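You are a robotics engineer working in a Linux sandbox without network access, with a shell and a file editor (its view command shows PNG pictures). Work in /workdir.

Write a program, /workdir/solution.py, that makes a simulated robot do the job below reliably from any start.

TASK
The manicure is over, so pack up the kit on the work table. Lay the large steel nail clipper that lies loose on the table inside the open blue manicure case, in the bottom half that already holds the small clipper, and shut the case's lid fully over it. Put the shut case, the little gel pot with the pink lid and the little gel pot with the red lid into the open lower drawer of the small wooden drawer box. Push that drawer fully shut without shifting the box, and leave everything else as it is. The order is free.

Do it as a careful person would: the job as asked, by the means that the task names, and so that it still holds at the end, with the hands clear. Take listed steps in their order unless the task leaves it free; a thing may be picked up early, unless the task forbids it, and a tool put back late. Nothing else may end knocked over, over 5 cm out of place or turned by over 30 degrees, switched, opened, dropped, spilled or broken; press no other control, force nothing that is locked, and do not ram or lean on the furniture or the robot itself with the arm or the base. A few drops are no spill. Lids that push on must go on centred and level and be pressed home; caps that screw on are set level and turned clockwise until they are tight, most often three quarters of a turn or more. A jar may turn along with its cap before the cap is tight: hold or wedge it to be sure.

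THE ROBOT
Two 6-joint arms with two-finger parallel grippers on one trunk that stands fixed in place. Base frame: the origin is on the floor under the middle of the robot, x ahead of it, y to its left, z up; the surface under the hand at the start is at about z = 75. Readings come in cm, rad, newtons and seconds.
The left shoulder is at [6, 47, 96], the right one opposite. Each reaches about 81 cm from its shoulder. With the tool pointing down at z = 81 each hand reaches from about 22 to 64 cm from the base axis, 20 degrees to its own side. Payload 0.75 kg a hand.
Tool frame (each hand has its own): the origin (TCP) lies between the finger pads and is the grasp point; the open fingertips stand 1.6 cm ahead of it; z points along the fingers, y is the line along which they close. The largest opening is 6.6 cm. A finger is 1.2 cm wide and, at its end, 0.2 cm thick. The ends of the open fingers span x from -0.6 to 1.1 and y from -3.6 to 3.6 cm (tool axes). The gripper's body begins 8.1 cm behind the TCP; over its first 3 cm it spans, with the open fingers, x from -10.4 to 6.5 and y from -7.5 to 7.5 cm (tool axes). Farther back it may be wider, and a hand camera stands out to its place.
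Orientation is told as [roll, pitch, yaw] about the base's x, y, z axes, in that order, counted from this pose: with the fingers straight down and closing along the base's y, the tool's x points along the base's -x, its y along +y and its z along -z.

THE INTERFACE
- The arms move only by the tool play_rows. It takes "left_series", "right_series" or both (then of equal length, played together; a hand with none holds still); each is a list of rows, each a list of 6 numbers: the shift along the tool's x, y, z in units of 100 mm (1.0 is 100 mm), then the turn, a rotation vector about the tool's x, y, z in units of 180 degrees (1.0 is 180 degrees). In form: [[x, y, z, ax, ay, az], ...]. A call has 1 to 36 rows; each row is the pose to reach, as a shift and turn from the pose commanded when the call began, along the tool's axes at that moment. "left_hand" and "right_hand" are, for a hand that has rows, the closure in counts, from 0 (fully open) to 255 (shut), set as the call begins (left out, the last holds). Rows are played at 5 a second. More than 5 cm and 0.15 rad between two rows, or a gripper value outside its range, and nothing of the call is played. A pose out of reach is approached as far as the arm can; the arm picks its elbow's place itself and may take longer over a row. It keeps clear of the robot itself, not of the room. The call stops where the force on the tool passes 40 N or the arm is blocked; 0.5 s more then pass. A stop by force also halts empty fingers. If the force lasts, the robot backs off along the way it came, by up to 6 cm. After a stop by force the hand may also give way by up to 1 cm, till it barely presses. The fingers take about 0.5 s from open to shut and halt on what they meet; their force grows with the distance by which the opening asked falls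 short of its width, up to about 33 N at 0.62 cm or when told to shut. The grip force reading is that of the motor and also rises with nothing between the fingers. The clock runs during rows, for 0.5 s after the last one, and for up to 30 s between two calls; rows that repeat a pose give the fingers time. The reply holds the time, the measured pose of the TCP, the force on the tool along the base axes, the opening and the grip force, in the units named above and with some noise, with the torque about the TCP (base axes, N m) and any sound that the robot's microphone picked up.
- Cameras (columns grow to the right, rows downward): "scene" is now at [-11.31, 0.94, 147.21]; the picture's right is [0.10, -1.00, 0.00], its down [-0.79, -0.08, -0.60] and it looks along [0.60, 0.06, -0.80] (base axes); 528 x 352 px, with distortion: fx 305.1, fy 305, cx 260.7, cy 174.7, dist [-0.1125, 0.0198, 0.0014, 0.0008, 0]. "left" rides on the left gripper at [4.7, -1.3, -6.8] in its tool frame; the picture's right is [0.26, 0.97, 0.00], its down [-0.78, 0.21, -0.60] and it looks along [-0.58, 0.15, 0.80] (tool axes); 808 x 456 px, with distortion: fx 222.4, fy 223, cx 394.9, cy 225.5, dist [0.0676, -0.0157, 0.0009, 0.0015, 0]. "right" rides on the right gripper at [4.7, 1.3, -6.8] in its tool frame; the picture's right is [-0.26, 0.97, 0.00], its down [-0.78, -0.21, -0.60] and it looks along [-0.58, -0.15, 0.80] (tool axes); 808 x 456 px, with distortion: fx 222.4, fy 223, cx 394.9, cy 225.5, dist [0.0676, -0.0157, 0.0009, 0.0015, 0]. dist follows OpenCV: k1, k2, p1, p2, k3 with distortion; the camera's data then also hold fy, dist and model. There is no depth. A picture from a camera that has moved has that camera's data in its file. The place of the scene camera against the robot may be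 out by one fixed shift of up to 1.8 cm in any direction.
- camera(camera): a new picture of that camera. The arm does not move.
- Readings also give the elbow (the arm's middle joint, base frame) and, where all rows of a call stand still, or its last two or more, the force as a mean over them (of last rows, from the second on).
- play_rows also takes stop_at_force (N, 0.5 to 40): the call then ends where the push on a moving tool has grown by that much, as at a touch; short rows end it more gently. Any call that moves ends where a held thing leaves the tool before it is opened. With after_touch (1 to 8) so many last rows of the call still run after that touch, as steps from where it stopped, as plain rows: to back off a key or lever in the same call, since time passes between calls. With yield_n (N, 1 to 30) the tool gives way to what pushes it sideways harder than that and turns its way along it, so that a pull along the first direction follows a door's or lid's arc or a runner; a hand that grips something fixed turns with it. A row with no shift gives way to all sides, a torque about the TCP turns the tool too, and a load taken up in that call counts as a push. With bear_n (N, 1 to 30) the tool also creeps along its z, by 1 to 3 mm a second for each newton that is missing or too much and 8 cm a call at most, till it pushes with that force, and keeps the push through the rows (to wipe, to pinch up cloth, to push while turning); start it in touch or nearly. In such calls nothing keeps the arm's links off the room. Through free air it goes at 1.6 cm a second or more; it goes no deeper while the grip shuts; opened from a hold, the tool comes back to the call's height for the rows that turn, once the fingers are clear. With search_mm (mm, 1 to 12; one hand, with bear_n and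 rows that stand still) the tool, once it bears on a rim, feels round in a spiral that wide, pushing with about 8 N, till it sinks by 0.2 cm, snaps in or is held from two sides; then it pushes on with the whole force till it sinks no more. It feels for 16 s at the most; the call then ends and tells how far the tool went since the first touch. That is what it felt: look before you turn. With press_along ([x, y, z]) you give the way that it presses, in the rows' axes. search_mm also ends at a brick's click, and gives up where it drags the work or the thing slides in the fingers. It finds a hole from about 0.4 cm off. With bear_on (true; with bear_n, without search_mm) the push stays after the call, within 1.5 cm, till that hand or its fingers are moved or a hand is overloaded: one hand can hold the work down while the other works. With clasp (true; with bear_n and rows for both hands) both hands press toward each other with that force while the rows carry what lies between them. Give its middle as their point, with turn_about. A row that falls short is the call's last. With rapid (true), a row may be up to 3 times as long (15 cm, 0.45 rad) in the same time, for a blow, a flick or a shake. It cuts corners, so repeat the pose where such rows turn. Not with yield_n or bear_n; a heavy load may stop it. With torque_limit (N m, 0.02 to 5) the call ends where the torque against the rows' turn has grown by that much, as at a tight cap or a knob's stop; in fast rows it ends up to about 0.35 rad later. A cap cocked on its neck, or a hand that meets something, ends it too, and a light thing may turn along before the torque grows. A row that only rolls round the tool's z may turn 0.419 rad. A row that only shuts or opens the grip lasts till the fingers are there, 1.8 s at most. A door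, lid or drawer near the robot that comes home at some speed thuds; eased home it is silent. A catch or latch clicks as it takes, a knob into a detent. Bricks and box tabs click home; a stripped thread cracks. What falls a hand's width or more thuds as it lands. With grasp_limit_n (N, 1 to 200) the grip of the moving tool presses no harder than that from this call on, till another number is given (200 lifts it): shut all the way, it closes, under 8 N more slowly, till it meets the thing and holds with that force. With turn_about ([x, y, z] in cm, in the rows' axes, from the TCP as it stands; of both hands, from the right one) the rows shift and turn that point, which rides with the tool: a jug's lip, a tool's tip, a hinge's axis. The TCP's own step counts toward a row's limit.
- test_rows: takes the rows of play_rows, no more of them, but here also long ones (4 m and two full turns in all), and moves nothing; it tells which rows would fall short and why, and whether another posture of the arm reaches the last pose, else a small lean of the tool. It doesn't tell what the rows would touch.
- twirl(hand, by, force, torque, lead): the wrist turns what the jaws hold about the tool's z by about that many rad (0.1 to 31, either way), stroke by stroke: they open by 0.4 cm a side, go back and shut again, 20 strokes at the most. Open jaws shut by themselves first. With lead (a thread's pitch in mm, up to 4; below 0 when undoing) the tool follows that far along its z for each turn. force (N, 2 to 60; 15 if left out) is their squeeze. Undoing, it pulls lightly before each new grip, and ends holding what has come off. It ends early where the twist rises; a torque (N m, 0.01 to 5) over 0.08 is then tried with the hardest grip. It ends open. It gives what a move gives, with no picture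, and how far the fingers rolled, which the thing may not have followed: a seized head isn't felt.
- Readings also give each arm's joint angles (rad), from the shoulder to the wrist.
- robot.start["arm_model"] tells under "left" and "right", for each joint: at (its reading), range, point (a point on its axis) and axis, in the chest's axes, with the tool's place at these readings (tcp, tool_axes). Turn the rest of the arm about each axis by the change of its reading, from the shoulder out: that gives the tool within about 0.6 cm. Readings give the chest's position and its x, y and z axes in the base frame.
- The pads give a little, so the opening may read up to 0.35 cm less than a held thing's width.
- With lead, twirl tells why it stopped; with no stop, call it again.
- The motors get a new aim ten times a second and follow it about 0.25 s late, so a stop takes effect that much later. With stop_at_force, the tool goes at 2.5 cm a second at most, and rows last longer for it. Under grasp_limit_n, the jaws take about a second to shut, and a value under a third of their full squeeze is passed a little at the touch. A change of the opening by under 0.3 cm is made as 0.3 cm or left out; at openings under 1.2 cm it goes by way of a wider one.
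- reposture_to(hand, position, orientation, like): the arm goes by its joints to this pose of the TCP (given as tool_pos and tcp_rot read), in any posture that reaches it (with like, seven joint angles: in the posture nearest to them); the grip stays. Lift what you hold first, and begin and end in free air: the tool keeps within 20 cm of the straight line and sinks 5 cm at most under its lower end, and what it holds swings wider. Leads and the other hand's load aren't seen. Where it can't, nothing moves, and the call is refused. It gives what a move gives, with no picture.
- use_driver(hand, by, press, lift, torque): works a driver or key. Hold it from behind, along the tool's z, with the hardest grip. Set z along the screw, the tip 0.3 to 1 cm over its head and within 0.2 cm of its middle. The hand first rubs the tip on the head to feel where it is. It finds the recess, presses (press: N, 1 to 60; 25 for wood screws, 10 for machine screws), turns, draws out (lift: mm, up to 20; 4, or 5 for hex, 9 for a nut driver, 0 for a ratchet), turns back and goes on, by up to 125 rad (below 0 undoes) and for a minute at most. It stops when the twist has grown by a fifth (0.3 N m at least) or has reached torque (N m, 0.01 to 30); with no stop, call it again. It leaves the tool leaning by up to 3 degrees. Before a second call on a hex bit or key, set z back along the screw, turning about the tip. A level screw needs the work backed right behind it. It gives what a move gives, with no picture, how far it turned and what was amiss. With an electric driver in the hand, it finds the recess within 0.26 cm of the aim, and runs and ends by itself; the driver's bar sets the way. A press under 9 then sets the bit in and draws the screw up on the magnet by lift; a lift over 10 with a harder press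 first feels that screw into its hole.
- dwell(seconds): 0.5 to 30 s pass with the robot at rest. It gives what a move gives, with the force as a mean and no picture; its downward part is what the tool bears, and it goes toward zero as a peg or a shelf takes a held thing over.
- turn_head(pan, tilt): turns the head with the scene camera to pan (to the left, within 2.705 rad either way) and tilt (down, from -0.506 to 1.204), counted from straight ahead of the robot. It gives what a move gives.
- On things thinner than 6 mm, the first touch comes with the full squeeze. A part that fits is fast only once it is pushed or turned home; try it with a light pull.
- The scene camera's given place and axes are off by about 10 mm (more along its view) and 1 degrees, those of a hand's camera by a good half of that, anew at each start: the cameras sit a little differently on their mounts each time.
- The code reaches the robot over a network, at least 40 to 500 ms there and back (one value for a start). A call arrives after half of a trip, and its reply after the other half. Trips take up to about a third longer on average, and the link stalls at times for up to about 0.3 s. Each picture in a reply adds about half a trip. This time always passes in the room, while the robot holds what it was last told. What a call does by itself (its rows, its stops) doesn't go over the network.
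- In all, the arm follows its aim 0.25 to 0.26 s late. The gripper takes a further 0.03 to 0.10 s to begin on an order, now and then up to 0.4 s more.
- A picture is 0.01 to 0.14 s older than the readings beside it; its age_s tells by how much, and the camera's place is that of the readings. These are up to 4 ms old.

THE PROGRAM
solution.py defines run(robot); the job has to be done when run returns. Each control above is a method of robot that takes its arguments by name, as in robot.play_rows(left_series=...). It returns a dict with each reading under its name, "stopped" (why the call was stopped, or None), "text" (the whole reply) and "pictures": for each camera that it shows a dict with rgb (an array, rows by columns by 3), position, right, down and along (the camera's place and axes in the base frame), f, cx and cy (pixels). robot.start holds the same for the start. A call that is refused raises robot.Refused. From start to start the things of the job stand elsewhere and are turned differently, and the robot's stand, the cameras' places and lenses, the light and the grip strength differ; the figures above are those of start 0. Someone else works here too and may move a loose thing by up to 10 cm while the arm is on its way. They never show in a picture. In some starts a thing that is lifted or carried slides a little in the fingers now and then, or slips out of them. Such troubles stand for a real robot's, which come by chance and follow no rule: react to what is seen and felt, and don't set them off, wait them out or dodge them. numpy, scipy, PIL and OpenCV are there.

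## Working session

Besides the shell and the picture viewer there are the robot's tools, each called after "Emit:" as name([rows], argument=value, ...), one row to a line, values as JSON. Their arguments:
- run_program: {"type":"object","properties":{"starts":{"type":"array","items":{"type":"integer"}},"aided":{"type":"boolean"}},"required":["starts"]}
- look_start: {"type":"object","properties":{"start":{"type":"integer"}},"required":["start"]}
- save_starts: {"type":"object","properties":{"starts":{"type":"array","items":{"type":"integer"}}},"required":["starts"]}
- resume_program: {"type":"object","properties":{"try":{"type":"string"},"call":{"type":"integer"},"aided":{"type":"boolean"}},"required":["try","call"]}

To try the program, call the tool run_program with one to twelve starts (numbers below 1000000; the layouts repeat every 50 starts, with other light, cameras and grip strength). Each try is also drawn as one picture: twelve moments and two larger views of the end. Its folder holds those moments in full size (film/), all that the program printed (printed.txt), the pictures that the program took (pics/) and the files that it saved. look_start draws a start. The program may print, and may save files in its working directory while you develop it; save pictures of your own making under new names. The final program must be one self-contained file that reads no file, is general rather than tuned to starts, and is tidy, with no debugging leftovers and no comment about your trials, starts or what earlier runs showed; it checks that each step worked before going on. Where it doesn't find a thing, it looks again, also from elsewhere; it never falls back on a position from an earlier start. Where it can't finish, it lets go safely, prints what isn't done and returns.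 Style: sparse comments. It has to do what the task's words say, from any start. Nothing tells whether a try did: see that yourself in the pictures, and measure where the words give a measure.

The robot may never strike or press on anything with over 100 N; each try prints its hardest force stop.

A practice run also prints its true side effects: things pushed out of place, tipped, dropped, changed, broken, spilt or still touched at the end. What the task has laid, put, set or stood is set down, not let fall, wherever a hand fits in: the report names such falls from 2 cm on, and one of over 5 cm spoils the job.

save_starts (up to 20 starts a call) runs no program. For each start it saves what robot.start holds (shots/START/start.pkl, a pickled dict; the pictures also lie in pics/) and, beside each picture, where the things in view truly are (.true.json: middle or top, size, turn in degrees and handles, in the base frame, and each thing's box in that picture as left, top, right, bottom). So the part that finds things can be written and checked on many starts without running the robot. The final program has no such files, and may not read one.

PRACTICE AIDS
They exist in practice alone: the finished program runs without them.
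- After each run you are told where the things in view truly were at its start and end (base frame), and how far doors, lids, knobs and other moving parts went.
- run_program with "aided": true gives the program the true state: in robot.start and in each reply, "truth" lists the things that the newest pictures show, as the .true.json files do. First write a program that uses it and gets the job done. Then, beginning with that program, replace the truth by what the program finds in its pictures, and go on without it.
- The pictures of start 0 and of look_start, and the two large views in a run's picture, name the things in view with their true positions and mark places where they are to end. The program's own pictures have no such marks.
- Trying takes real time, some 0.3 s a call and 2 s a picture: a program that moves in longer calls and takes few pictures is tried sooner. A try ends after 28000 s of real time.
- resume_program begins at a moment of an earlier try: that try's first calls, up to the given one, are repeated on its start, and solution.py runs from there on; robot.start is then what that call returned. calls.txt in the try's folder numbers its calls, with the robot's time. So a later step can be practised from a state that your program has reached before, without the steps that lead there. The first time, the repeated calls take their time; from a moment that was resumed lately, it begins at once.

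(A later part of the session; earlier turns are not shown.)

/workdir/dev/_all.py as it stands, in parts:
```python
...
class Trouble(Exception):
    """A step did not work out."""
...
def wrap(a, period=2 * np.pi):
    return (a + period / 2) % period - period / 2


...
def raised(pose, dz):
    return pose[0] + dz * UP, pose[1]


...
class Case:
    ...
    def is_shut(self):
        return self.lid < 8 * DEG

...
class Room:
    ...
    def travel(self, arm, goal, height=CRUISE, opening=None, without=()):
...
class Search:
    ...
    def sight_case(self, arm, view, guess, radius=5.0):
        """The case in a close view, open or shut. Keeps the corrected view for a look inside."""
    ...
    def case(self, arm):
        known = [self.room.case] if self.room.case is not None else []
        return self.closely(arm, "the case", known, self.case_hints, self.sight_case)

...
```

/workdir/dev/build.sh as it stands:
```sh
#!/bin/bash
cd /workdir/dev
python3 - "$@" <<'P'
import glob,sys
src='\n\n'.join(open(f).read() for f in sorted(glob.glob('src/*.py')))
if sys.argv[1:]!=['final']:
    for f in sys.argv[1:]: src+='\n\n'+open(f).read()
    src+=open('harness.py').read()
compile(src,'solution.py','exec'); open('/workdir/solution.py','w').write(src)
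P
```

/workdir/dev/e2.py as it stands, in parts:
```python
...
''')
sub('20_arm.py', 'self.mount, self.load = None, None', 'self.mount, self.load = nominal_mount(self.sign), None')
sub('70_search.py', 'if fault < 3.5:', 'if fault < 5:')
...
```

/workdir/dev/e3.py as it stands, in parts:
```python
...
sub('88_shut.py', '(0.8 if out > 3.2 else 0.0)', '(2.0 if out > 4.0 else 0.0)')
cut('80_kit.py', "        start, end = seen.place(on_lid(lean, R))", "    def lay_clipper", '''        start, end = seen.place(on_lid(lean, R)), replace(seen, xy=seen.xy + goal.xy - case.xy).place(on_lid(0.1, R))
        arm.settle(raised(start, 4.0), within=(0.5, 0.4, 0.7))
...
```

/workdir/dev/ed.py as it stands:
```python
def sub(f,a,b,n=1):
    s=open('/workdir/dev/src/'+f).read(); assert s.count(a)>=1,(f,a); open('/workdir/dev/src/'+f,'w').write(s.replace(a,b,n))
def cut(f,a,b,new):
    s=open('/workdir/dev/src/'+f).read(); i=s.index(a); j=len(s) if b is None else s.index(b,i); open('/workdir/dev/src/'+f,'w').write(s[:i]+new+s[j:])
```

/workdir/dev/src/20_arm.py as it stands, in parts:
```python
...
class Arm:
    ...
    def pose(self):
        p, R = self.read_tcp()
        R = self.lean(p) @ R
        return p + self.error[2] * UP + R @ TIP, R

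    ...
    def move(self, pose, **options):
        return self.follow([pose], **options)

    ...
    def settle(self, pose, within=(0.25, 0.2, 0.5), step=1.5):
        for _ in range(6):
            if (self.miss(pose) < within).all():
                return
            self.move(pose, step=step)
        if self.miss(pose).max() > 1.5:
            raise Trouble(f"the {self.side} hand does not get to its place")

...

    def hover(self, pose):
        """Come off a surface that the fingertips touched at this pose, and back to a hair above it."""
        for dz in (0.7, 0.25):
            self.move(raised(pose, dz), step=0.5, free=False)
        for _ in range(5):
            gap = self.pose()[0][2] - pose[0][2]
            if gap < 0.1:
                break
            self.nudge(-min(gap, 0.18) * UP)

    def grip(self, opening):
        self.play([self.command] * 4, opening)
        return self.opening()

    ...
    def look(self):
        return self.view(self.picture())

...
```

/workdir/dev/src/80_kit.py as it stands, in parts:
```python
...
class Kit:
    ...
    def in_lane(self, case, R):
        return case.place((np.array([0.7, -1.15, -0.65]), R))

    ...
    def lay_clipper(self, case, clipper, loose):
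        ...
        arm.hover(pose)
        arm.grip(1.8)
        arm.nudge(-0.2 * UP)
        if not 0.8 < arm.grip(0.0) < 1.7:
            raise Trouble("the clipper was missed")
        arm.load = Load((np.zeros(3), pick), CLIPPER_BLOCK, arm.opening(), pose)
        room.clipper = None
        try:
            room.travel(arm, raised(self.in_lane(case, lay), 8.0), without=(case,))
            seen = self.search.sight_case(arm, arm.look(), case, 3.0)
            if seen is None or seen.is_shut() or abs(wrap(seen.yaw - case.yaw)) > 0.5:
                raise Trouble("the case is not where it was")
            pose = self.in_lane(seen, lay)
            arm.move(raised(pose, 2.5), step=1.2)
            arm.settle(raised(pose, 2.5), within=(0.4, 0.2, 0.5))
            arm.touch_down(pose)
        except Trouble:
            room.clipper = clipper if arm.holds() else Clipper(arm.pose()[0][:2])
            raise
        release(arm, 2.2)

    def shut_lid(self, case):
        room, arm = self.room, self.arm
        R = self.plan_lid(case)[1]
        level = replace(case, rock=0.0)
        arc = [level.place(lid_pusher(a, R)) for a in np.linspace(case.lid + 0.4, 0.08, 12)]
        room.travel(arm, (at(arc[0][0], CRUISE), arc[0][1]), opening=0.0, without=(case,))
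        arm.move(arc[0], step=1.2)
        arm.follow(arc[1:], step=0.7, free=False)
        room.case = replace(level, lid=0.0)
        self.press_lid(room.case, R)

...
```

```bash
cd /workdir/dev && cat > e1.py <<'E'
from ed import *
cut('20_arm.py','    def hover(','    def grip(','''    def hover(self, pose):
        """Come off a surface that the fingertips touched at this pose, and back to a hair above it."""
        for dz in (1.7, 0.8, 0.35, 0.15, 0.05, -0.05, -0.15, -0.25):
            self.move(raised(pose, dz), step=0.5, free=False)
            if dz < 0.5 and self.pose()[0][2] < pose[0][2] + 0.1:
                return

''')
cut('80_kit.py','''            room.travel(arm, raised(self.in_lane(case, lay), 8.0)''','''            arm.move(raised(pose, 2.5), step=1.2)
            arm.settle(raised(pose, 2.5), within=(0.4, 0.2''','''            pose = self.find_lane(case, lay)
''')
sub('80_kit.py','''    def shut_lid(''','''    def find_lane(self, case, R):
        """Look past the held clipper for the place where it is to lie."""
        tip, axes = self.in_lane(case, R)
        for shift in ([0.5, 0.0, -10.0], [1.5, 1.5, -12.0], [1.0, -1.5, -9.0]):
            self.room.travel(self.arm, (tip + axes @ shift, axes), without=(case,))
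            seen = self.search.sight_case(self.arm, self.arm.look(), case, 3.0)
            if seen is not None and not seen.is_shut() and abs(wrap(seen.yaw - case.yaw)) < 0.5:
                return self.in_lane(seen, R)
        raise Trouble("the case is not where it was")

    def shut_lid(''')
E
python3 e1.py && ./build.sh && sed -n '/def lay_clipper/,/def shut_lid/p' src/80_kit.py
```

```text
    def lay_clipper(self, case, clipper, loose):
        room, arm = self.room, self.arm
        _, pick, lay = self.plan_clipper(case, clipper)
        lift = 0.0 if loose else 0.35
        room.travel(arm, raised(self.on_clipper(clipper, pick), 4.5), opening=4.0 if loose else 2.6, without=(clipper,))
        if loose:
            seen = self.search.sight_clipper(arm, arm.look(), clipper, 2.0)
            if seen is None or abs(wrap(seen.yaw - clipper.yaw, np.pi)) > 0.5:
                raise Trouble("the clipper is not where it was")
            pick = rot_z(np.pi * (abs(wrap(seen.yaw - clipper.yaw)) > np.pi / 2)) @ pick
            clipper = seen
        pose = raised(self.on_clipper(clipper, pick), lift)
        arm.move(raised(pose, 2.0), step=1.2, opening=3.0 if loose else 2.6)
        arm.settle(raised(pose, 2.0), within=(0.35, 0.3, 0.5))
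        pose = raised(pose, arm.touch_down(pose))
        # Fingers that press on the table jam as they close, so most of the way is closed just above it.
        arm.hover(pose)
        arm.grip(1.8)
        arm.nudge(-0.2 * UP)
        if not 0.8 < arm.grip(0.0) < 1.7:
            raise Trouble("the clipper was missed")
        arm.load = Load((np.zeros(3), pick), CLIPPER_BLOCK, arm.opening(), pose)
        room.clipper = None
        try:
            pose = self.find_lane(case, lay)
            arm.move(raised(pose, 2.5), step=1.2)
            arm.settle(raised(pose, 2.5), within=(0.4, 0.2, 0.5))
            arm.touch_down(pose)
        except Trouble:
            room.clipper = clipper if arm.holds() else Clipper(arm.pose()[0][:2])
            raise
        release(arm, 2.2)

    def find_lane(self, case, R):
        """Look past the held clipper for the place where it is to lie."""
        tip, axes = self.in_lane(case, R)
        for shift in ([0.5, 0.0, -10.0], [1.5, 1.5, -12.0], [1.0, -1.5, -9.0]):
            self.room.travel(self.arm, (tip + axes @ shift, axes), without=(case,))
            seen = self.search.sight_case(self.arm, self.arm.look(), case, 3.0)
            if seen is not None and not seen.is_shut() and abs(wrap(seen.yaw - case.yaw)) < 0.5:
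                return self.in_lane(seen, R)
        raise Trouble("the case is not where it was")

    def shut_lid(self, case):
```

Emit:
run_program(starts=[8,10,11,12,14,16,17,18], aided=true)

```text
start 8: the program ran to its end; ended at 350 s after 185 calls; force stops 0; side effects: none; picture: runs/019_start8/film.png
truly, at the start (base frame, cm): manicure case middle [38.9, -14.5, 75.7], turned 74.0 degrees; blue manicure case lid middle [34.9, -13.3, 79.1], turned to 92.3 degrees (shut 0.0, open 180.0); inside of the drawer box lower drawer top [49.8, 20.0, 76.6], turned -90.0 degrees; pink gel pot middle [42.0, 42.0, 76.0], turned -90.0 degrees; red gel pot middle [32.0, 40.0, 76.0], turned -90.0 degrees; drawer box lower drawer middle [49.5, 20.0, 77.8], slid to 14.0 (shut 0.0, open 14.5); blue set small nail clipper lever middle [37.3, -15.1, 75.8], turned to -0.0 degrees (shut 0.0, open 174.0); blue set small nail clipper jaw middle [37.3, -15.2, 75.7], turned to -0.0 degrees (shut 0.0, open 2.0); blue set small clipper elastic middle [37.2, -15.5, 75.7], slid to 0.24 (shut 0.0, open 0.6); small nail clipper middle [37.2, -15.7, 75.5], turned 74.0 degrees; blue set spare elastic middle [38.5, -15.9, 75.5], slid to -0.0 (shut 0.0, open 0.6); blue case clasp button middle [42.0, -15.4, 76.2], slid to -0.0 (shut 0.0, open 0.2); blue set large clipper elastic middle [39.8, -16.3, 75.6], slid to -0.0 (shut 0.0, open 0.6); red gel pot lid middle [32.0, 40.0, 76.9], turned -90.0 degrees; pink gel pot lid middle [42.0, 42.0, 76.9], turned -90.0 degrees; drawer box upper drawer middle [63.5, 20.0, 84.4], slid to 0.0 (shut 0.0, open 14.5)
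truly, at the end (base frame, cm): drawer box lower drawer middle [63.5, 20.0, 77.8], slid to 0.0 (shut 0.0, open 14.5); practice nail on a white stand middle [45.0, -58.0, 76.6], turned -90.0 degrees; night light middle [38.2, -65.0, 77.3], turned -90.0 degrees; gel brush middle [52.3, -40.1, 75.4], turned -86.0 degrees; gold ring middle [51.0, 45.7, 75.2], turned -90.0 degrees; silver ring middle [52.1, 43.1, 75.2], turned -90.0 degrees; practice nail on a black stand middle [45.0, -63.0, 76.6], turned -90.0 degrees; dial middle [61.0, -40.0, 79.8], turned to 0.0 degrees (shut 0.0, open 355.0); lid middle [59.5, 42.5, 79.8], turned -70.0 degrees; trinket dish middle [56.0, -56.5, 76.2], turned -90.0 degrees; practice nail on a green stand middle [45.0, -68.0, 76.6], turned -90.0 degrees; body butter jar middle [59.5, 42.5, 77.5], turned -70.0 degrees; kitchen timer middle [61.0, -40.0, 76.7], turned -90.0 degrees; blue gel pot lid middle [61.5, -29.9, 76.9], turned -76.0 degrees; brush pot middle [64.5, -48.5, 79.9], turned -90.0 degrees; soak bowl middle [57.5, 56.5, 78.4], turned -90.0 degrees
truly, parts that move: blue manicure case lid turns from 0 (shut) to 180 (open) degrees: 92.3 at the start, -0 to 95.2 on the way, 1 at the end; drawer box lower drawer slides from 0 (shut) to 145 (open) mm: 140 at the start, -0 to 140.2 on the way, 0 at the end; blue set small nail clipper lever turns from 0 (shut) to 174 (open) degrees: -0 at the start, -0 to -0 on the way, -0 at the end; blue set small nail clipper jaw turns from 0 (shut) to 2 (open) degrees: -0 at the start, -0 to -0 on the way, -0 at the end; blue set small clipper elastic slides from 0 (shut) to 6 (open) mm: 2.4 at the start, 2.4 to 2.4 on the way, 2.4 at the end; blue set spare elastic slides from 0 (shut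) to 6 (open) mm: -0 at the start, -0 to -0 on the way, -0 at the end; blue case clasp button slides from 0 (shut) to 2 (open) mm: -0 at the start, -0 to -0 on the way, -0 at the end; blue set large clipper elastic slides from 0 (shut) to 6 (open) mm: -0 at the start, -0 to 2.1 on the way, 2 at the end
Trying again: the drawer's front cannot be made out.

start 10: the program ran to its end; ended at 347 s after 189 calls; force stops 0; side effects: none; picture: runs/019_start10/film.png
truly, at the start (base frame, cm): large nail clipper middle [34.2, -26.0, 75.1], turned -20.0 degrees; manicure case middle [47.7, -21.1, 75.7], turned -79.0 degrees; blue manicure case lid middle [51.8, -20.3, 79.1], turned to 92.3 degrees (shut 0.0, open 180.0); inside of the drawer box lower drawer top [44.8, 10.0, 76.6], turned -90.0 degrees; pink gel pot middle [37.0, 32.0, 76.0], turned -90.0 degrees; red gel pot middle [27.0, 30.0, 76.0], turned -90.0 degrees; drawer box lower drawer middle [44.5, 10.0, 77.8], slid to 14.0 (shut 0.0, open 14.5); drawer box upper drawer middle [58.5, 10.0, 84.4], slid to 0.0 (shut 0.0, open 14.5); pink gel pot lid middle [37.0, 32.0, 76.9], turned -90.0 degrees; red gel pot lid middle [27.0, 30.0, 76.9], turned -90.0 degrees; lid middle [54.5, 32.5, 79.8], turned -70.0 degrees; small drawer box middle [61.0, 10.0, 82.1], turned -90.0 degrees; silver ring middle [47.1, 33.1, 75.2], turned -90.0 degrees; blue case clasp button middle [44.6, -21.7, 76.2], slid to -0.0 (shut 0.0, open 0.2); blue set large nail clipper lever middle [34.8, -26.2, 75.4], turned to -0.0 degrees (shut 0.0, open 174.0); blue set large nail clipper jaw middle [34.7, -26.2, 75.3], turned to -0.0 degrees (shut 0.0, open 2.0)
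truly, at the end (base frame, cm): drawer box lower drawer middle [58.5, 10.0, 77.8], slid to 0.0 (shut 0.0, open 14.5); gold ring middle [46.0, 35.7, 75.2], turned -90.0 degrees; silver ring middle [47.1, 33.1, 75.2], turned -90.0 degrees; gel brush middle [47.3, -50.1, 75.4], turned -86.0 degrees; lid middle [54.5, 32.5, 79.8], turned -70.0 degrees; soak bowl middle [52.5, 46.5, 78.4], turned -90.0 degrees; dial middle [56.0, -50.0, 79.8], turned to 0.0 degrees (shut 0.0, open 355.0); body butter jar middle [54.5, 32.5, 77.5], turned -70.0 degrees; blue gel pot lid middle [56.5, -39.9, 76.9], turned -76.0 degrees; kitchen timer middle [56.0, -50.0, 76.7], turned -90.0 degrees; blue gel pot middle [56.5, -39.9, 76.0], turned -76.0 degrees; practice nail on a white stand middle [40.0, -68.0, 76.6], turned -90.0 degrees; night light switch middle [33.5, -75.0, 81.4], turned to -10.0 degrees (shut -10.0, open 10.0); brush pot middle [59.5, -58.5, 79.9], turned -90.0 degrees; night light middle [33.2, -75.0, 77.3], turned -90.0 degrees; kettle switch middle [63.8, -46.8, 78.8], turned to 0.0 degrees (shut 0.0, open 14.0)
truly, parts that move: blue manicure case lid turns from 0 (shut) to 180 (open) degrees: 92.3 at the start, -0 to 92.3 on the way, 1 at the end; drawer box lower drawer slides from 0 (shut) to 145 (open) mm: 140 at the start, -0 to 140 on the way, 0 at the end; drawer box upper drawer slides from 0 (shut) to 145 (open) mm: 0 at the start, 0 to 0 on the way, 0 at the end; blue case clasp button slides from 0 (shut) to 2 (open) mm: -0 at the start, -0 to -0 on the way, -0 at the end; blue set large nail clipper lever turns from 0 (shut) to 174 (open) degrees: -0 at the start, -0 to -0 on the way, -0 at the end; blue set large nail clipper jaw turns from 0 (shut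) to 2 (open) degrees: -0 at the start, -0 to -0 on the way, -0 at the end; blue set large clipper elastic slides from 0 (shut) to 6 (open) mm: -0 at the start, -0 to 2.1 on the way, 2 at the end; blue set tweezers elastic slides from 0 (shut) to 6 (open) mm: -0 at the start, -0 to -0 on the way, -0 at the end

start 11: the program ran to its end; ended at 298 s after 172 calls; force stops 0; side effects: none; picture: runs/019_start11/film.png
truly, at the start (base frame, cm): large nail clipper middle [40.0, -24.6, 75.1], turned 121.0 degrees; manicure case middle [25.2, -19.8, 75.7], turned -147.0 degrees; blue manicure case lid middle [27.5, -23.3, 79.1], turned to 92.3 degrees (shut 0.0, open 180.0); inside of the drawer box lower drawer top [44.8, 15.0, 76.6], turned -90.0 degrees; pink gel pot middle [37.0, 37.0, 76.0], turned -90.0 degrees; red gel pot middle [27.0, 35.0, 76.0], turned -90.0 degrees; drawer box lower drawer middle [44.5, 15.0, 77.8], slid to 14.0 (shut 0.0, open 14.5); blue set pusher elastic middle [27.6, -23.2, 81.0], slid to -0.0 (shut 0.0, open 0.6); blue set ear pick elastic middle [27.5, -23.1, 79.9], slid to -0.0 (shut 0.0, open 0.6); blue set tweezers elastic middle [27.5, -23.0, 78.8], slid to -0.0 (shut 0.0, open 0.6); blue set file elastic middle [27.4, -22.8, 77.5], slid to -0.0 (shut 0.0, open 0.6); blue set large clipper elastic middle [25.7, -17.8, 75.6], slid to -0.0 (shut 0.0, open 0.6); blue case clasp button middle [23.5, -17.1, 76.2], slid to -0.0 (shut 0.0, open 0.2); blue set small clipper elastic middle [27.1, -20.1, 75.7], slid to 0.24 (shut 0.0, open 0.6); blue set spare elastic middle [26.4, -19.0, 75.5], slid to -0.0 (shut 0.0, open 0.6); blue set small nail clipper lever middle [26.8, -20.3, 75.8], turned to -0.0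 degrees (shut 0.0, open 174.0)
truly, at the end (base frame, cm): drawer box lower drawer middle [58.5, 15.0, 77.8], slid to 0.0 (shut 0.0, open 14.5); gel brush middle [47.3, -45.1, 75.4], turned -86.0 degrees; gold ring middle [46.0, 40.7, 75.2], turned -90.0 degrees; silver ring middle [47.1, 38.1, 75.2], turned -90.0 degrees; lid middle [54.5, 37.5, 79.8], turned -70.0 degrees; dial middle [56.0, -45.0, 79.8], turned to 0.0 degrees (shut 0.0, open 355.0); practice nail on a white stand middle [40.0, -63.0, 76.6], turned -90.0 degrees; night light switch middle [33.6, -70.0, 81.4], turned to -10.0 degrees (shut -10.0, open 10.0); body butter jar middle [54.5, 37.5, 77.5], turned -70.0 degrees; kitchen timer middle [56.0, -45.0, 76.7], turned -90.0 degrees; soak bowl middle [52.5, 51.5, 78.4], turned -90.0 degrees; night light middle [33.2, -70.0, 77.3], turned -90.0 degrees; blue gel pot lid middle [56.5, -34.9, 76.9], turned -76.0 degrees; blue gel pot middle [56.5, -34.9, 76.0], turned -76.0 degrees; practice nail on a black stand middle [40.0, -68.0, 76.6], turned -90.0 degrees; trinket dish middle [51.0, -61.5, 76.2], turned -90.0 degrees
truly, parts that move: blue manicure case lid turns from 0 (shut) to 180 (open) degrees: 92.3 at the start, -0 to 93.7 on the way, 1 at the end; drawer box lower drawer slides from 0 (shut) to 145 (open) mm: 140 at the start, 0 to 140 on the way, 0 at the end; blue set pusher elastic slides from 0 (shut) to 6 (open) mm: -0 at the start, -0 to -0 on the way, -0 at the end; blue set ear pick elastic slides from 0 (shut) to 6 (open) mm: -0 at the start, -0 to -0 on the way, -0 at the end; blue set tweezers elastic slides from 0 (shut) to 6 (open) mm: -0 at the start, -0 to -0 on the way, -0 at the end; blue set file elastic slides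 from 0 (shut) to 6 (open) mm: -0 at the start, -0 to -0 on the way, -0 at the end; blue set large clipper elastic slides from 0 (shut) to 6 (open) mm: -0 at the start, -0 to 2 on the way, 2 at the end; blue case clasp button slides from 0 (shut) to 2 (open) mm: -0 at the start, -0 to -0 on the way, -0 at the end

start 12: the program ran to its end; ended at 298 s after 185 calls; force stops 0; side effects: none; picture: runs/019_start12/film.png
truly, at the start (base frame, cm): large nail clipper middle [34.5, -29.7, 75.1], turned -99.0 degrees; manicure case middle [51.6, -9.8, 75.7], turned 37.0 degrees; blue manicure case lid middle [49.1, -6.5, 79.1], turned to 92.3 degrees (shut 0.0, open 180.0); inside of the drawer box lower drawer top [49.8, 15.0, 76.6], turned -90.0 degrees; pink gel pot middle [42.0, 37.0, 76.0], turned -90.0 degrees; red gel pot middle [32.0, 35.0, 76.0], turned -90.0 degrees; drawer box lower drawer middle [49.5, 15.0, 77.8], slid to 14.0 (shut 0.0, open 14.5); blue set small clipper elastic middle [49.6, -9.6, 75.7], slid to 0.24 (shut 0.0, open 0.6); blue set small nail clipper lever middle [50.0, -9.3, 75.8], turned to -0.0 degrees (shut 0.0, open 174.0); blue set small nail clipper jaw middle [49.9, -9.4, 75.7], turned to -0.0 degrees (shut 0.0, open 2.0); blue set spare elastic middle [50.4, -10.7, 75.5], slid to -0.0 (shut 0.0, open 0.6); blue set large clipper elastic middle [51.3, -11.8, 75.6], slid to -0.0 (shut 0.0, open 0.6); blue set large nail clipper lever middle [34.4, -30.3, 75.4], turned to -0.0 degrees (shut 0.0, open 174.0); blue set large nail clipper jaw middle [34.4, -30.2, 75.3], turned to -0.0 degrees (shut 0.0, open 2.0); red gel pot lid middle [32.0, 35.0, 76.9], turned -90.0 degrees; pink gel pot lid middle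 [42.0, 37.0, 76.9], turned -90.0 degrees
truly, at the end (base frame, cm): drawer box lower drawer middle [63.4, 15.0, 77.8], slid to 0.05 (shut 0.0, open 14.5); gold ring middle [51.0, 40.7, 75.2], turned -90.0 degrees; gel brush middle [52.3, -45.0, 75.4], turned -86.0 degrees; silver ring middle [52.1, 38.1, 75.2], turned -90.0 degrees; night light switch middle [38.6, -70.0, 81.4], turned to -10.0 degrees (shut -10.0, open 10.0); practice nail on a white stand middle [45.0, -63.0, 76.6], turned -90.0 degrees; lid middle [59.5, 37.5, 79.8], turned -70.0 degrees; night light middle [38.2, -70.0, 77.3], turned -90.0 degrees; dial middle [61.0, -45.0, 79.8], turned to 0.0 degrees (shut 0.0, open 355.0); body butter jar middle [59.5, 37.5, 77.5], turned -70.0 degrees; soak bowl middle [57.5, 51.5, 78.4], turned -90.0 degrees; practice nail on a black stand middle [45.0, -68.0, 76.6], turned -90.0 degrees; kitchen timer middle [61.0, -45.0, 76.7], turned -90.0 degrees; blue gel pot lid middle [61.5, -34.9, 76.9], turned -76.0 degrees; blue gel pot middle [61.5, -34.9, 76.0], turned -76.0 degrees; trinket dish middle [56.0, -61.5, 76.2], turned -90.0 degrees
truly, parts that move: blue manicure case lid turns from 0 (shut) to 180 (open) degrees: 92.3 at the start, -0 to 92.3 on the way, 1 at the end; drawer box lower drawer slides from 0 (shut) to 145 (open) mm: 140 at the start, 0.5 to 140 on the way, 0.5 at the end; blue set small clipper elastic slides from 0 (shut) to 6 (open) mm: 2.4 at the start, 2.4 to 2.4 on the way, 2.4 at the end; blue set small nail clipper lever turns from 0 (shut) to 174 (open) degrees: -0 at the start, -0 to -0 on the way, -0 at the end; blue set small nail clipper jaw turns from 0 (shut) to 2 (open) degrees: -0 at the start, -0 to -0 on the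 way, -0 at the end; blue set spare elastic slides from 0 (shut) to 6 (open) mm: -0 at the start, -0 to -0 on the way, -0 at the end; blue set large clipper elastic slides from 0 (shut) to 6 (open) mm: -0 at the start, -0 to 2.1 on the way, 2 at the end; blue set large nail clipper lever turns from 0 (shut) to 174 (open) degrees: -0 at the start, -0 to -0 on the way, -0 at the end

start 14: the program ran to its end; ended at 266 s after 172 calls; force stops 0; side effects: none; picture: runs/019_start14/film.png
truly, at the start (base frame, cm): large nail clipper middle [36.2, -31.6, 75.1], turned 174.0 degrees; manicure case middle [37.0, -12.9, 75.7], turned 31.0 degrees; blue manicure case lid middle [34.9, -9.3, 79.1], turned to 92.3 degrees (shut 0.0, open 180.0); inside of the drawer box lower drawer top [44.8, 15.0, 76.6], turned -90.0 degrees; pink gel pot middle [37.0, 37.0, 76.0], turned -90.0 degrees; red gel pot middle [27.0, 35.0, 76.0], turned -90.0 degrees; drawer box lower drawer middle [44.5, 15.0, 77.8], slid to 14.0 (shut 0.0, open 14.5); drawer box upper drawer middle [58.5, 15.0, 84.4], slid to 0.0 (shut 0.0, open 14.5); pink gel pot lid middle [37.0, 37.0, 76.9], turned -90.0 degrees; red gel pot lid middle [27.0, 35.0, 76.9], turned -90.0 degrees; blue set small nail clipper lever middle [35.5, -12.3, 75.8], turned to -0.0 degrees (shut 0.0, open 174.0); blue set small clipper elastic middle [35.1, -12.5, 75.7], slid to 0.24 (shut 0.0, open 0.6); blue set small nail clipper jaw middle [35.4, -12.3, 75.7], turned to -0.0 degrees (shut 0.0, open 2.0); blue set spare elastic middle [35.8, -13.6, 75.5], slid to -0.0 (shut 0.0, open 0.6); blue set large clipper elastic middle [36.5, -14.8, 75.6], slid to -0.0 (shut 0.0, open 0.6); blue case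 clasp button middle [38.6, -15.6, 76.2], slid to -0.0 (shut 0.0, open 0.2)
truly, at the end (base frame, cm): drawer box lower drawer middle [58.5, 15.0, 77.8], slid to 0.0 (shut 0.0, open 14.5); gold ring middle [46.0, 40.7, 75.2], turned -90.0 degrees; gel brush middle [47.3, -45.1, 75.4], turned -86.0 degrees; silver ring middle [47.1, 38.1, 75.2], turned -90.0 degrees; lid middle [54.5, 37.5, 79.8], turned -70.0 degrees; dial middle [56.0, -45.0, 79.8], turned to 0.0 degrees (shut 0.0, open 355.0); practice nail on a white stand middle [40.0, -63.0, 76.6], turned -90.0 degrees; night light switch middle [33.6, -70.0, 81.4], turned to -10.0 degrees (shut -10.0, open 10.0); body butter jar middle [54.5, 37.5, 77.5], turned -70.0 degrees; kitchen timer middle [56.0, -45.0, 76.7], turned -90.0 degrees; soak bowl middle [52.5, 51.5, 78.4], turned -90.0 degrees; blue gel pot lid middle [56.5, -34.9, 76.9], turned -76.0 degrees; night light middle [33.2, -70.0, 77.3], turned -90.0 degrees; blue gel pot middle [56.5, -34.9, 76.0], turned -76.0 degrees; practice nail on a black stand middle [40.0, -68.0, 76.6], turned -90.0 degrees; trinket dish middle [51.0, -61.5, 76.2], turned -90.0 degrees
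truly, parts that move: blue manicure case lid turns from 0 (shut) to 180 (open) degrees: 92.3 at the start, -0 to 93.5 on the way, 1 at the end; drawer box lower drawer slides from 0 (shut) to 145 (open) mm: 140 at the start, 0 to 140 on the way, 0 at the end; drawer box upper drawer slides from 0 (shut) to 145 (open) mm: 0 at the start, 0 to 0 on the way, 0 at the end; blue set small nail clipper lever turns from 0 (shut) to 174 (open) degrees: -0 at the start, -0 to -0 on the way, -0 at the end; blue set small clipper elastic slides from 0 (shut) to 6 (open) mm: 2.4 at the start, 2.4 to 2.4 on the way, 2.4 at the end; blue set small nail clipper jaw turns from 0 (shut) to 2 (open) degrees: -0 at the start, -0 to -0 on the way, -0 at the end; blue set spare elastic slides from 0 (shut) to 6 (open) mm: -0 at the start, -0 to -0 on the way, -0 at the end; blue set large clipper elastic slides from 0 (shut) to 6 (open) mm: -0 at the start, -0 to 2 on the way, 1.3 at the end

start 16: the program ran to its end; ended at 328 s after 169 calls; force stops 0; side effects: none; picture: runs/019_start16/film.png
truly, at the start (base frame, cm): large nail clipper middle [39.7, -43.5, 75.1], turned -73.0 degrees; manicure case middle [39.6, -22.3, 75.7], turned 34.0 degrees; blue manicure case lid middle [37.2, -18.8, 79.1], turned to 92.3 degrees (shut 0.0, open 180.0); inside of the drawer box lower drawer top [49.8, 15.0, 76.6], turned -90.0 degrees; pink gel pot middle [42.0, 37.0, 76.0], turned -90.0 degrees; red gel pot middle [32.0, 35.0, 76.0], turned -90.0 degrees; drawer box lower drawer middle [49.5, 15.0, 77.8], slid to 14.0 (shut 0.0, open 14.5); blue set small nail clipper lever middle [38.0, -21.8, 75.8], turned to -0.0 degrees (shut 0.0, open 174.0); blue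 set small nail clipper jaw middle [37.9, -21.8, 75.7], turned to -0.0 degrees (shut 0.0, open 2.0); blue set small clipper elastic middle [37.6, -22.0, 75.7], slid to 0.24 (shut 0.0, open 0.6); small nail clipper middle [37.5, -22.1, 75.5], turned 34.0 degrees; blue set spare elastic middle [38.4, -23.1, 75.5], slid to -0.0 (shut 0.0, open 0.6); blue case clasp button middle [41.3, -24.9, 76.2], slid to -0.0 (shut 0.0, open 0.2); blue set large clipper elastic middle [39.1, -24.3, 75.6], slid to -0.0 (shut 0.0, open 0.6); red gel pot lid middle [32.0, 35.0, 76.9], turned -90.0 degrees; blue set large nail clipper jaw middle [39.8, -44.0, 75.3], turned to -0.0 degrees (shut 0.0, open 2.0)
truly, at the end (base frame, cm): drawer box lower drawer middle [63.5, 15.0, 77.8], slid to 0.0 (shut 0.0, open 14.5); gold ring middle [51.0, 40.7, 75.2], turned -90.0 degrees; gel brush middle [52.3, -45.1, 75.4], turned -86.0 degrees; silver ring middle [52.1, 38.1, 75.2], turned -90.0 degrees; night light switch middle [38.6, -70.0, 81.4], turned to -10.0 degrees (shut -10.0, open 10.0); practice nail on a white stand middle [45.0, -63.0, 76.6], turned -90.0 degrees; lid middle [59.5, 37.5, 79.8], turned -70.0 degrees; night light middle [38.2, -70.0, 77.3], turned -90.0 degrees; dial middle [61.0, -45.0, 79.8], turned to 0.0 degrees (shut 0.0, open 355.0); body butter jar middle [59.5, 37.5, 77.5], turned -70.0 degrees; soak bowl middle [57.5, 51.5, 78.4], turned -90.0 degrees; practice nail on a black stand middle [45.0, -68.0, 76.6], turned -90.0 degrees; kitchen timer middle [61.0, -45.0, 76.7], turned -90.0 degrees; blue gel pot lid middle [61.5, -34.9, 76.9], turned -76.0 degrees; blue gel pot middle [61.5, -34.9, 76.0], turned -76.0 degrees; trinket dish middle [56.0, -61.5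, 76.2], turned -90.0 degrees
truly, parts that move: blue manicure case lid turns from 0 (shut) to 180 (open) degrees: 92.3 at the start, 0.4 to 96.1 on the way, 1 at the end; drawer box lower drawer slides from 0 (shut) to 145 (open) mm: 140 at the start, 0 to 140 on the way, 0 at the end; blue set small nail clipper lever turns from 0 (shut) to 174 (open) degrees: -0 at the start, -0 to -0 on the way, -0 at the end; blue set small nail clipper jaw turns from 0 (shut) to 2 (open) degrees: -0 at the start, -0 to -0 on the way, -0 at the end; blue set small clipper elastic slides from 0 (shut) to 6 (open) mm: 2.4 at the start, 2.4 to 2.4 on the way, 2.4 at the end; blue set spare elastic slides from 0 (shut) to 6 (open) mm: -0 at the start, -0 to -0 on the way, -0 at the end; blue case clasp button slides from 0 (shut) to 2 (open) mm: -0 at the start, -0 to -0 on the way, -0 at the end; blue set large clipper elastic slides from 0 (shut) to 6 (open) mm: -0 at the start, -0 to 2.1 on the way, 2 at the end

start 17: the program ran to its end; ended at 276 s after 169 calls; force stops 0; side effects: none; picture: runs/019_start17/film.png
truly, at the start (base frame, cm): large nail clipper middle [30.5, -42.1, 75.1], turned -39.0 degrees; manicure case middle [30.8, -18.1, 75.7], turned 164.0 degrees; blue manicure case lid middle [29.6, -22.1, 79.1], turned to 92.3 degrees (shut 0.0, open 180.0); inside of the drawer box lower drawer top [39.8, 15.0, 76.6], turned -90.0 degrees; pink gel pot middle [32.0, 37.0, 76.0], turned -90.0 degrees; drawer box lower drawer middle [39.5, 15.0, 77.8], slid to 14.0 (shut 0.0, open 14.5); blue set pusher elastic middle [29.8, -22.1, 81.0], slid to -0.0 (shut 0.0, open 0.6); blue set ear pick elastic middle [29.8, -22.0, 79.9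], slid to -0.0 (shut 0.0, open 0.6); blue case clasp button middle [31.6, -15.0, 76.2], slid to -0.0 (shut 0.0, open 0.2); blue set tweezers elastic middle [29.9, -21.9, 78.8], slid to -0.0 (shut 0.0, open 0.6); blue set large clipper elastic middle [32.5, -17.1, 75.6], slid to -0.0 (shut 0.0, open 0.6); drawer box upper drawer middle [53.5, 15.0, 84.4], slid to 0.0 (shut 0.0, open 14.5); blue set spare elastic middle [32.2, -18.5, 75.5], slid to -0.0 (shut 0.0, open 0.6); blue set file elastic middle [29.9, -21.8, 77.5], slid to -0.0 (shut 0.0, open 0.6); blue set small clipper elastic middle [31.8, -19.8, 75.7], slid to 0.24 (shut 0.0, open 0.6); blue set small nail clipper lever middle [31.4, -19.6, 75.8], turned to -0.0 degrees (shut 0.0, open 174.0)
truly, at the end (base frame, cm): drawer box lower drawer middle [53.5, 15.0, 77.8], slid to 0.0 (shut 0.0, open 14.5); gold ring middle [41.0, 40.7, 75.2], turned -90.0 degrees; silver ring middle [42.1, 38.1, 75.2], turned -90.0 degrees; gel brush middle [42.3, -45.0, 75.4], turned -86.0 degrees; lid middle [49.5, 37.5, 79.8], turned -70.0 degrees; dial middle [51.0, -45.0, 79.8], turned to 0.0 degrees (shut 0.0, open 355.0); body butter jar middle [49.5, 37.5, 77.5], turned -70.0 degrees; soak bowl middle [47.5, 51.5, 78.4], turned -90.0 degrees; kitchen timer middle [51.0, -45.0, 76.7], turned -90.0 degrees; blue gel pot lid middle [51.5, -34.9, 76.9], turned -76.0 degrees; practice nail on a white stand middle [35.0, -63.0, 76.6], turned -90.0 degrees; blue gel pot middle [51.5, -34.9, 76.0], turned -76.0 degrees; night light switch middle [28.6, -70.0, 81.4], turned to -10.0 degrees (shut -10.0, open 10.0); brush pot middle [54.5, -53.5, 79.9], turned -90.0 degrees; trinket dish middle [46.0, -61.5, 76.2], turned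 -90.0 degrees; night light middle [28.2, -70.0, 77.3], turned -90.0 degrees
truly, parts that move: blue manicure case lid turns from 0 (shut) to 180 (open) degrees: 92.3 at the start, -0 to 93.9 on the way, 1 at the end; drawer box lower drawer slides from 0 (shut) to 145 (open) mm: 140 at the start, -0 to 140.1 on the way, 0 at the end; blue set pusher elastic slides from 0 (shut) to 6 (open) mm: -0 at the start, -0 to -0 on the way, -0 at the end; blue set ear pick elastic slides from 0 (shut) to 6 (open) mm: -0 at the start, -0 to -0 on the way, -0 at the end; blue case clasp button slides from 0 (shut) to 2 (open) mm: -0 at the start, -0 to -0 on the way, -0 at the end; blue set tweezers elastic slides from 0 (shut) to 6 (open) mm: -0 at the start, -0 to -0 on the way, -0 at the end; blue set large clipper elastic slides from 0 (shut) to 6 (open) mm: -0 at the start, -0 to 2 on the way, 1.3 at the end; drawer box upper drawer slides from 0 (shut) to 145 (open) mm: 0 at the start, 0 to 0 on the way, 0 at the end

start 18: the program ran to its end; ended at 306 s after 178 calls; force stops 0; side effects: none; picture: runs/019_start18/film.png
truly, at the start (base frame, cm): large nail clipper middle [37.2, -34.1, 75.1], turned 174.0 degrees; manicure case middle [46.6, -17.5, 75.7], turned -72.0 degrees; blue manicure case lid middle [50.6, -16.2, 79.1], turned to 92.3 degrees (shut 0.0, open 180.0); inside of the drawer box lower drawer top [44.8, 15.0, 76.6], turned -90.0 degrees; pink gel pot middle [37.0, 37.0, 76.0], turned -90.0 degrees; red gel pot middle [27.0, 35.0, 76.0], turned -90.0 degrees; drawer box lower drawer middle [44.5, 15.0, 77.8], slid to 14.0 (shut 0.0, open 14.5); pink gel pot lid middle [37.0, 37.0, 76.9], turned -90.0 degrees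; red gel pot lid middle [27.0, 35.0, 76.9], turned -90.0 degrees; blue set ear pick elastic middle [50.4, -16.0, 79.9], slid to -0.0 (shut 0.0, open 0.6); drawer box upper drawer middle [58.5, 15.0, 84.4], slid to 0.0 (shut 0.0, open 14.5); blue case clasp button middle [43.6, -18.4, 76.2], slid to -0.0 (shut 0.0, open 0.2); blue set tweezers elastic middle [50.3, -16.1, 78.8], slid to -0.0 (shut 0.0, open 0.6); blue set large clipper elastic middle [44.9, -16.5, 75.6], slid to -0.0 (shut 0.0, open 0.6); blue set spare elastic middle [46.2, -16.1, 75.5], slid to -0.0 (shut 0.0, open 0.6); blue set file elastic middle [50.2, -16.1, 77.5], slid to -0.0 (shut 0.0, open 0.6)
truly, at the end (base frame, cm): drawer box lower drawer middle [58.6, 15.0, 77.8], slid to 0.0 (shut 0.0, open 14.5); gold ring middle [46.0, 40.7, 75.2], turned -90.0 degrees; gel brush middle [47.3, -45.0, 75.4], turned -86.0 degrees; silver ring middle [47.1, 38.1, 75.2], turned -90.0 degrees; lid middle [54.5, 37.5, 79.8], turned -70.0 degrees; dial middle [56.0, -45.0, 79.8], turned to 0.0 degrees (shut 0.0, open 355.0); practice nail on a white stand middle [40.0, -63.0, 76.6], turned -90.0 degrees; night light switch middle [33.6, -70.0, 81.4], turned to -10.0 degrees (shut -10.0, open 10.0); body butter jar middle [54.5, 37.5, 77.5], turned -70.0 degrees; kitchen timer middle [56.0, -45.0, 76.7], turned -90.0 degrees; soak bowl middle [52.5, 51.5, 78.4], turned -90.0 degrees; night light middle [33.2, -70.0, 77.3], turned -90.0 degrees; blue gel pot lid middle [56.5, -34.9, 76.9], turned -76.0 degrees; blue gel pot middle [56.5, -34.9, 76.0], turned -76.0 degrees; practice nail on a black stand middle [40.0, -68.0, 76.6], turned -90.0 degrees; trinket dish middle [51.0, -61.5, 76.2], turned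 -90.0 degrees
truly, parts that move: blue manicure case lid turns from 0 (shut) to 180 (open) degrees: 92.3 at the start, -0 to 94.7 on the way, 1 at the end; drawer box lower drawer slides from 0 (shut) to 145 (open) mm: 140 at the start, -0 to 140 on the way, 0 at the end; blue set ear pick elastic slides from 0 (shut) to 6 (open) mm: -0 at the start, -0 to -0 on the way, -0 at the end; drawer box upper drawer slides from 0 (shut) to 145 (open) mm: 0 at the start, 0 to 0 on the way, 0 at the end; blue case clasp button slides from 0 (shut) to 2 (open) mm: -0 at the start, -0 to -0 on the way, -0 at the end; blue set tweezers elastic slides from 0 (shut) to 6 (open) mm: -0 at the start, -0 to -0 on the way, -0 at the end; blue set large clipper elastic slides from 0 (shut) to 6 (open) mm: -0 at the start, -0 to 2.1 on the way, 2 at the end; blue set spare elastic slides from 0 (shut) to 6 (open) mm: -0 at the start, -0 to -0 on the way, -0 at the end
```

```bash
cd /workdir/dev && python3 rep.py 019 | cut -c1-500; for s in 8 10 12; do grep -A40 ">> lay_clipper" /workdir/runs/019_start$s/out.txt | grep -v "  T " | grep -m1 -B1 -A9 touch_down | cut -c1-100; done
```

```text
019_start10 drag@16 clip@31 lid@66 press@69 hand@77 take@77 set@83 take@101 set@107 pot@121 pot@142 pot@164 front 2.62/0.76 front -0.00/0.76 letgo@188
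    low: drawer@9:0.52 drawer@133:0.49
    end: out -0.0 box shift 0.0 0.0 manicure [-7.2 -4.2] z77.1 t0 pink [-5.1  5. ] z77.6 t0 red [-10.1   3.6] z77.6 t0 lid 1.0 clip-case [ 75.8 -80.    8. ]
019_start11 clip@16 lid@49 press@52 hand@60 take@60 set@66 take@84 set@90 pot@104 pot@126 pot@148 front 2.43/0.76 front 0.01/0.75 letgo@171
    low: case@36:None
    end: out 0.0 box shift 0.0 0.0 manicure [-6.9 -4.5] z77.1 t0 pink [-10.    3.6] z77.6 t0 red [-5.2  4.6] z77.6 t0 lid 1.0 clip-case [75.7 32.   6. ]
019_start12 drag@16 clip@30 lid@62 press@65 hand@72 take@72 set@78 take@97 set@103 pot@117 pot@138 pot@160 front 2.56/0.76 front 0.04/0.70 letgo@184
    end: out 0.05 box shift -0.1 0.0 manicure [-6.6 -4.3] z77.1 t0 pink [-9.9  4.2] z77.6 t0 red [-5.   5.1] z77.6 t0 lid 1.0 clip-case [75.7 35.   7. ]
019_start14 clip@16 lid@49 press@52 hand@60 take@60 set@66 take@84 set@90 pot@104 pot@126 pot@147 front 2.49/0.72 front 0.01/0.74 letgo@171
    end: out 0.0 box shift 0.0 0.0 manicure [-6.5 -4.2] z77.2 t1 pink [-5.4  5.1] z77.6 t0 red [-10.2   4.3] z77.6 t0 lid 1.0 clip-case [  75.7 -150.     6. ]
019_start16 clip@16 lid@48 press@51 hand@58 take@58 set@65 take@84 set@90 pot@103 pot@124 pot@145 front 2.02/0.75 front 0.01/0.65 letgo@168
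    end: out 0.0 box shift 0.0 0.0 manicure [-6.7 -4.3] z77.1 t0 pink [-5.1  6. ] z77.6 t0 red [-10.    3.7] z77.6 t0 lid 1.0 clip-case [75.8 30.   8. ]
019_start17 clip@16 lid@47 press@50 hand@58 take@58 set@64 take@82 set@88 pot@101 pot@124 pot@145 front 3.17/0.75 front -0.01/0.75 letgo@168
    low: drawer@136:0.53
    end: out -0.0 box shift 0.0 0.0 manicure [-7.3 -4.4] z77.2 t1 pink [-10.2   3.3] z77.6 t0 red [-5.6  4.8] z77.6 t0 lid 1.0 clip-case [ 75.7 -18.    6. ]
019_start18 clip@16 lid@50 press@53 hand@61 take@61 set@68 take@86 set@92 pot@106 pot@128 pot@149 front 3.03/0.74 front -0.01/0.68 letgo@177
    end: out -0.0 box shift 0.1 0.0 manicure [-7.1 -3.9] z77.1 t0 pink [-10.3   4.3] z77.6 t0 red [-5.4  4.9] z77.6 t0 lid 1.0 clip-case [ 75.8 -72.    9. ]
019_start8 clip@16 lid@48 press@51 hand@59 take@59 set@65 take@83 set@89 pot@103 pot@125 pot@148 front 2.07/0.41 front 2.25/0.43 front 0.97/0.17 letgo@165 front 2.06/0.60 front 0.02/0.63 letgo@184
    printed: Trying again: the drawer's front cannot be made out.
    end: out -0.0 box shift 0.0 0.0 manicure [-7.  -4.2] z77.1 t0 pink [-9.6  3.7] z77.6 t0 red [-5.3  4.8] z77.6 t0 lid 1.0 clip-case [75.7 -2.   7. ]
25 play r 2 47.1 [42.68, -29.17, 76.59] [  1  -1 -50] F [-3 -3 23] op 2.86
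  = touch_down R[ 0.1   0.97 -0.15] -0.21
26 play r 4 48.7 [42.13, -29.39, 77.84] [  0   0 -49] F [  1   0 -10] op 3.0
27 play r 2 50.0 [42.54, -29.41, 77.3] [  1   0 -50] F [-2 -1  6] op 3.0
28 play r 1 51.0 [42.47, -29.13, 76.87] [  1   0 -50] F [3 1 6] op 3.0
29 play r 1 52.0 [42.51, -29.32, 76.68] [  1   0 -50] F [2 2 6] op 3.0
30 play r 4 53.8 [42.49, -29.34, 76.6] [  1   0 -50] F [-7 -1  6] op 1.81
31 play r 1 54.8 [42.5, -29.33, 76.6] [  1   0 -50] F [-7 -2 10] op 1.8
32 play r 4 56.6 [42.61, -29.33, 76.61] [  1   0 -50] F [-4  0 10] op 1.12
33 play r 9 59.3 [42.45, -29.45, 85.86] [  1   0 -50] F [  0   0 -10] op 1.12
34 play r 23 64.7 [40.11, -13.85, 87.27] [ 0 -1 76] F [-11 -11   0] op 1.12
40 play r 2 69.7 [34.75, -25.79, 76.6] [  0  -2 -19] F [-5 -5 18] op 2.9
  = touch_down R[ 1.63  0.56 -0.34] -0.39
41 play r 4 71.1 [34.79, -25.76, 78.38] [  0  -2 -19] F [ -2   0 -11] op 2.99
42 play r 3 72.4 [34.69, -25.82, 77.5] [  0  -2 -19] F [4 2 6] op 2.99
43 play r 2 73.5 [34.64, -25.91, 76.99] [  0  -2 -19] F [-10  -7   6] op 2.99
44 play r 1 74.3 [34.7, -25.84, 76.86] [  0  -2 -19] F [-9 -8  6] op 2.99
45 play r 1 75.4 [34.73, -25.86, 76.74] [  0  -2 -19] F [3 2 6] op 2.99
46 play r 1 76.3 [34.68, -25.89, 76.6] [  0  -2 -19] F [2 1 8] op 2.99
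47 play r 4 77.9 [34.7, -25.85, 76.6] [  0  -2 -19] F [0 0 6] op 1.83
48 play r 1 78.8 [34.7, -25.84, 76.59] [  0  -2 -19] F [-2 -2 11] op 1.8
49 play r 4 80.5 [34.73, -25.78, 76.58] [  0  -2 -19] F [-1 -1 13] op 1.1
40 play r 2 59.4 [34.63, -29.8, 76.68] [  1 -11 -96] F [-1  1 21] op 3.06
  = touch_down R[ 0.89  0.04 -0.23] -0.26
41 play r 4 60.8 [34.59, -29.79, 78.41] [  1 -10 -96] F [ -2   0 -10] op 2.99
42 play r 2 61.8 [34.53, -29.82, 77.42] [  0 -10 -96] F [2 1 5] op 2.99
43 play r 1 62.6 [34.4, -29.96, 76.96] [  0 -11 -96] F [-8 -7  5] op 2.99
44 play r 1 63.4 [34.45, -29.89, 76.78] [  0 -11 -96] F [-6 -5  6] op 2.99
45 play r 4 65.0 [34.48, -29.86, 76.77] [  0 -11 -96] F [-7 -6  6] op 1.8
46 play r 1 65.8 [34.49, -29.85, 76.7] [  0 -11 -96] F [-6 -5 11] op 1.76
47 play r 4 67.4 [34.55, -29.84, 76.69] [  0 -11 -96] F [-6 -4 11] op 1.12
48 play r 9 69.8 [34.52, -29.74, 86.38] [  0 -11 -96] F [ 0  0 -9] op 1.12
49 play r 28 76.0 [51.11, -27.63, 86.94] [-1 -9 40] F [-10  -3   2] op 1.12
```

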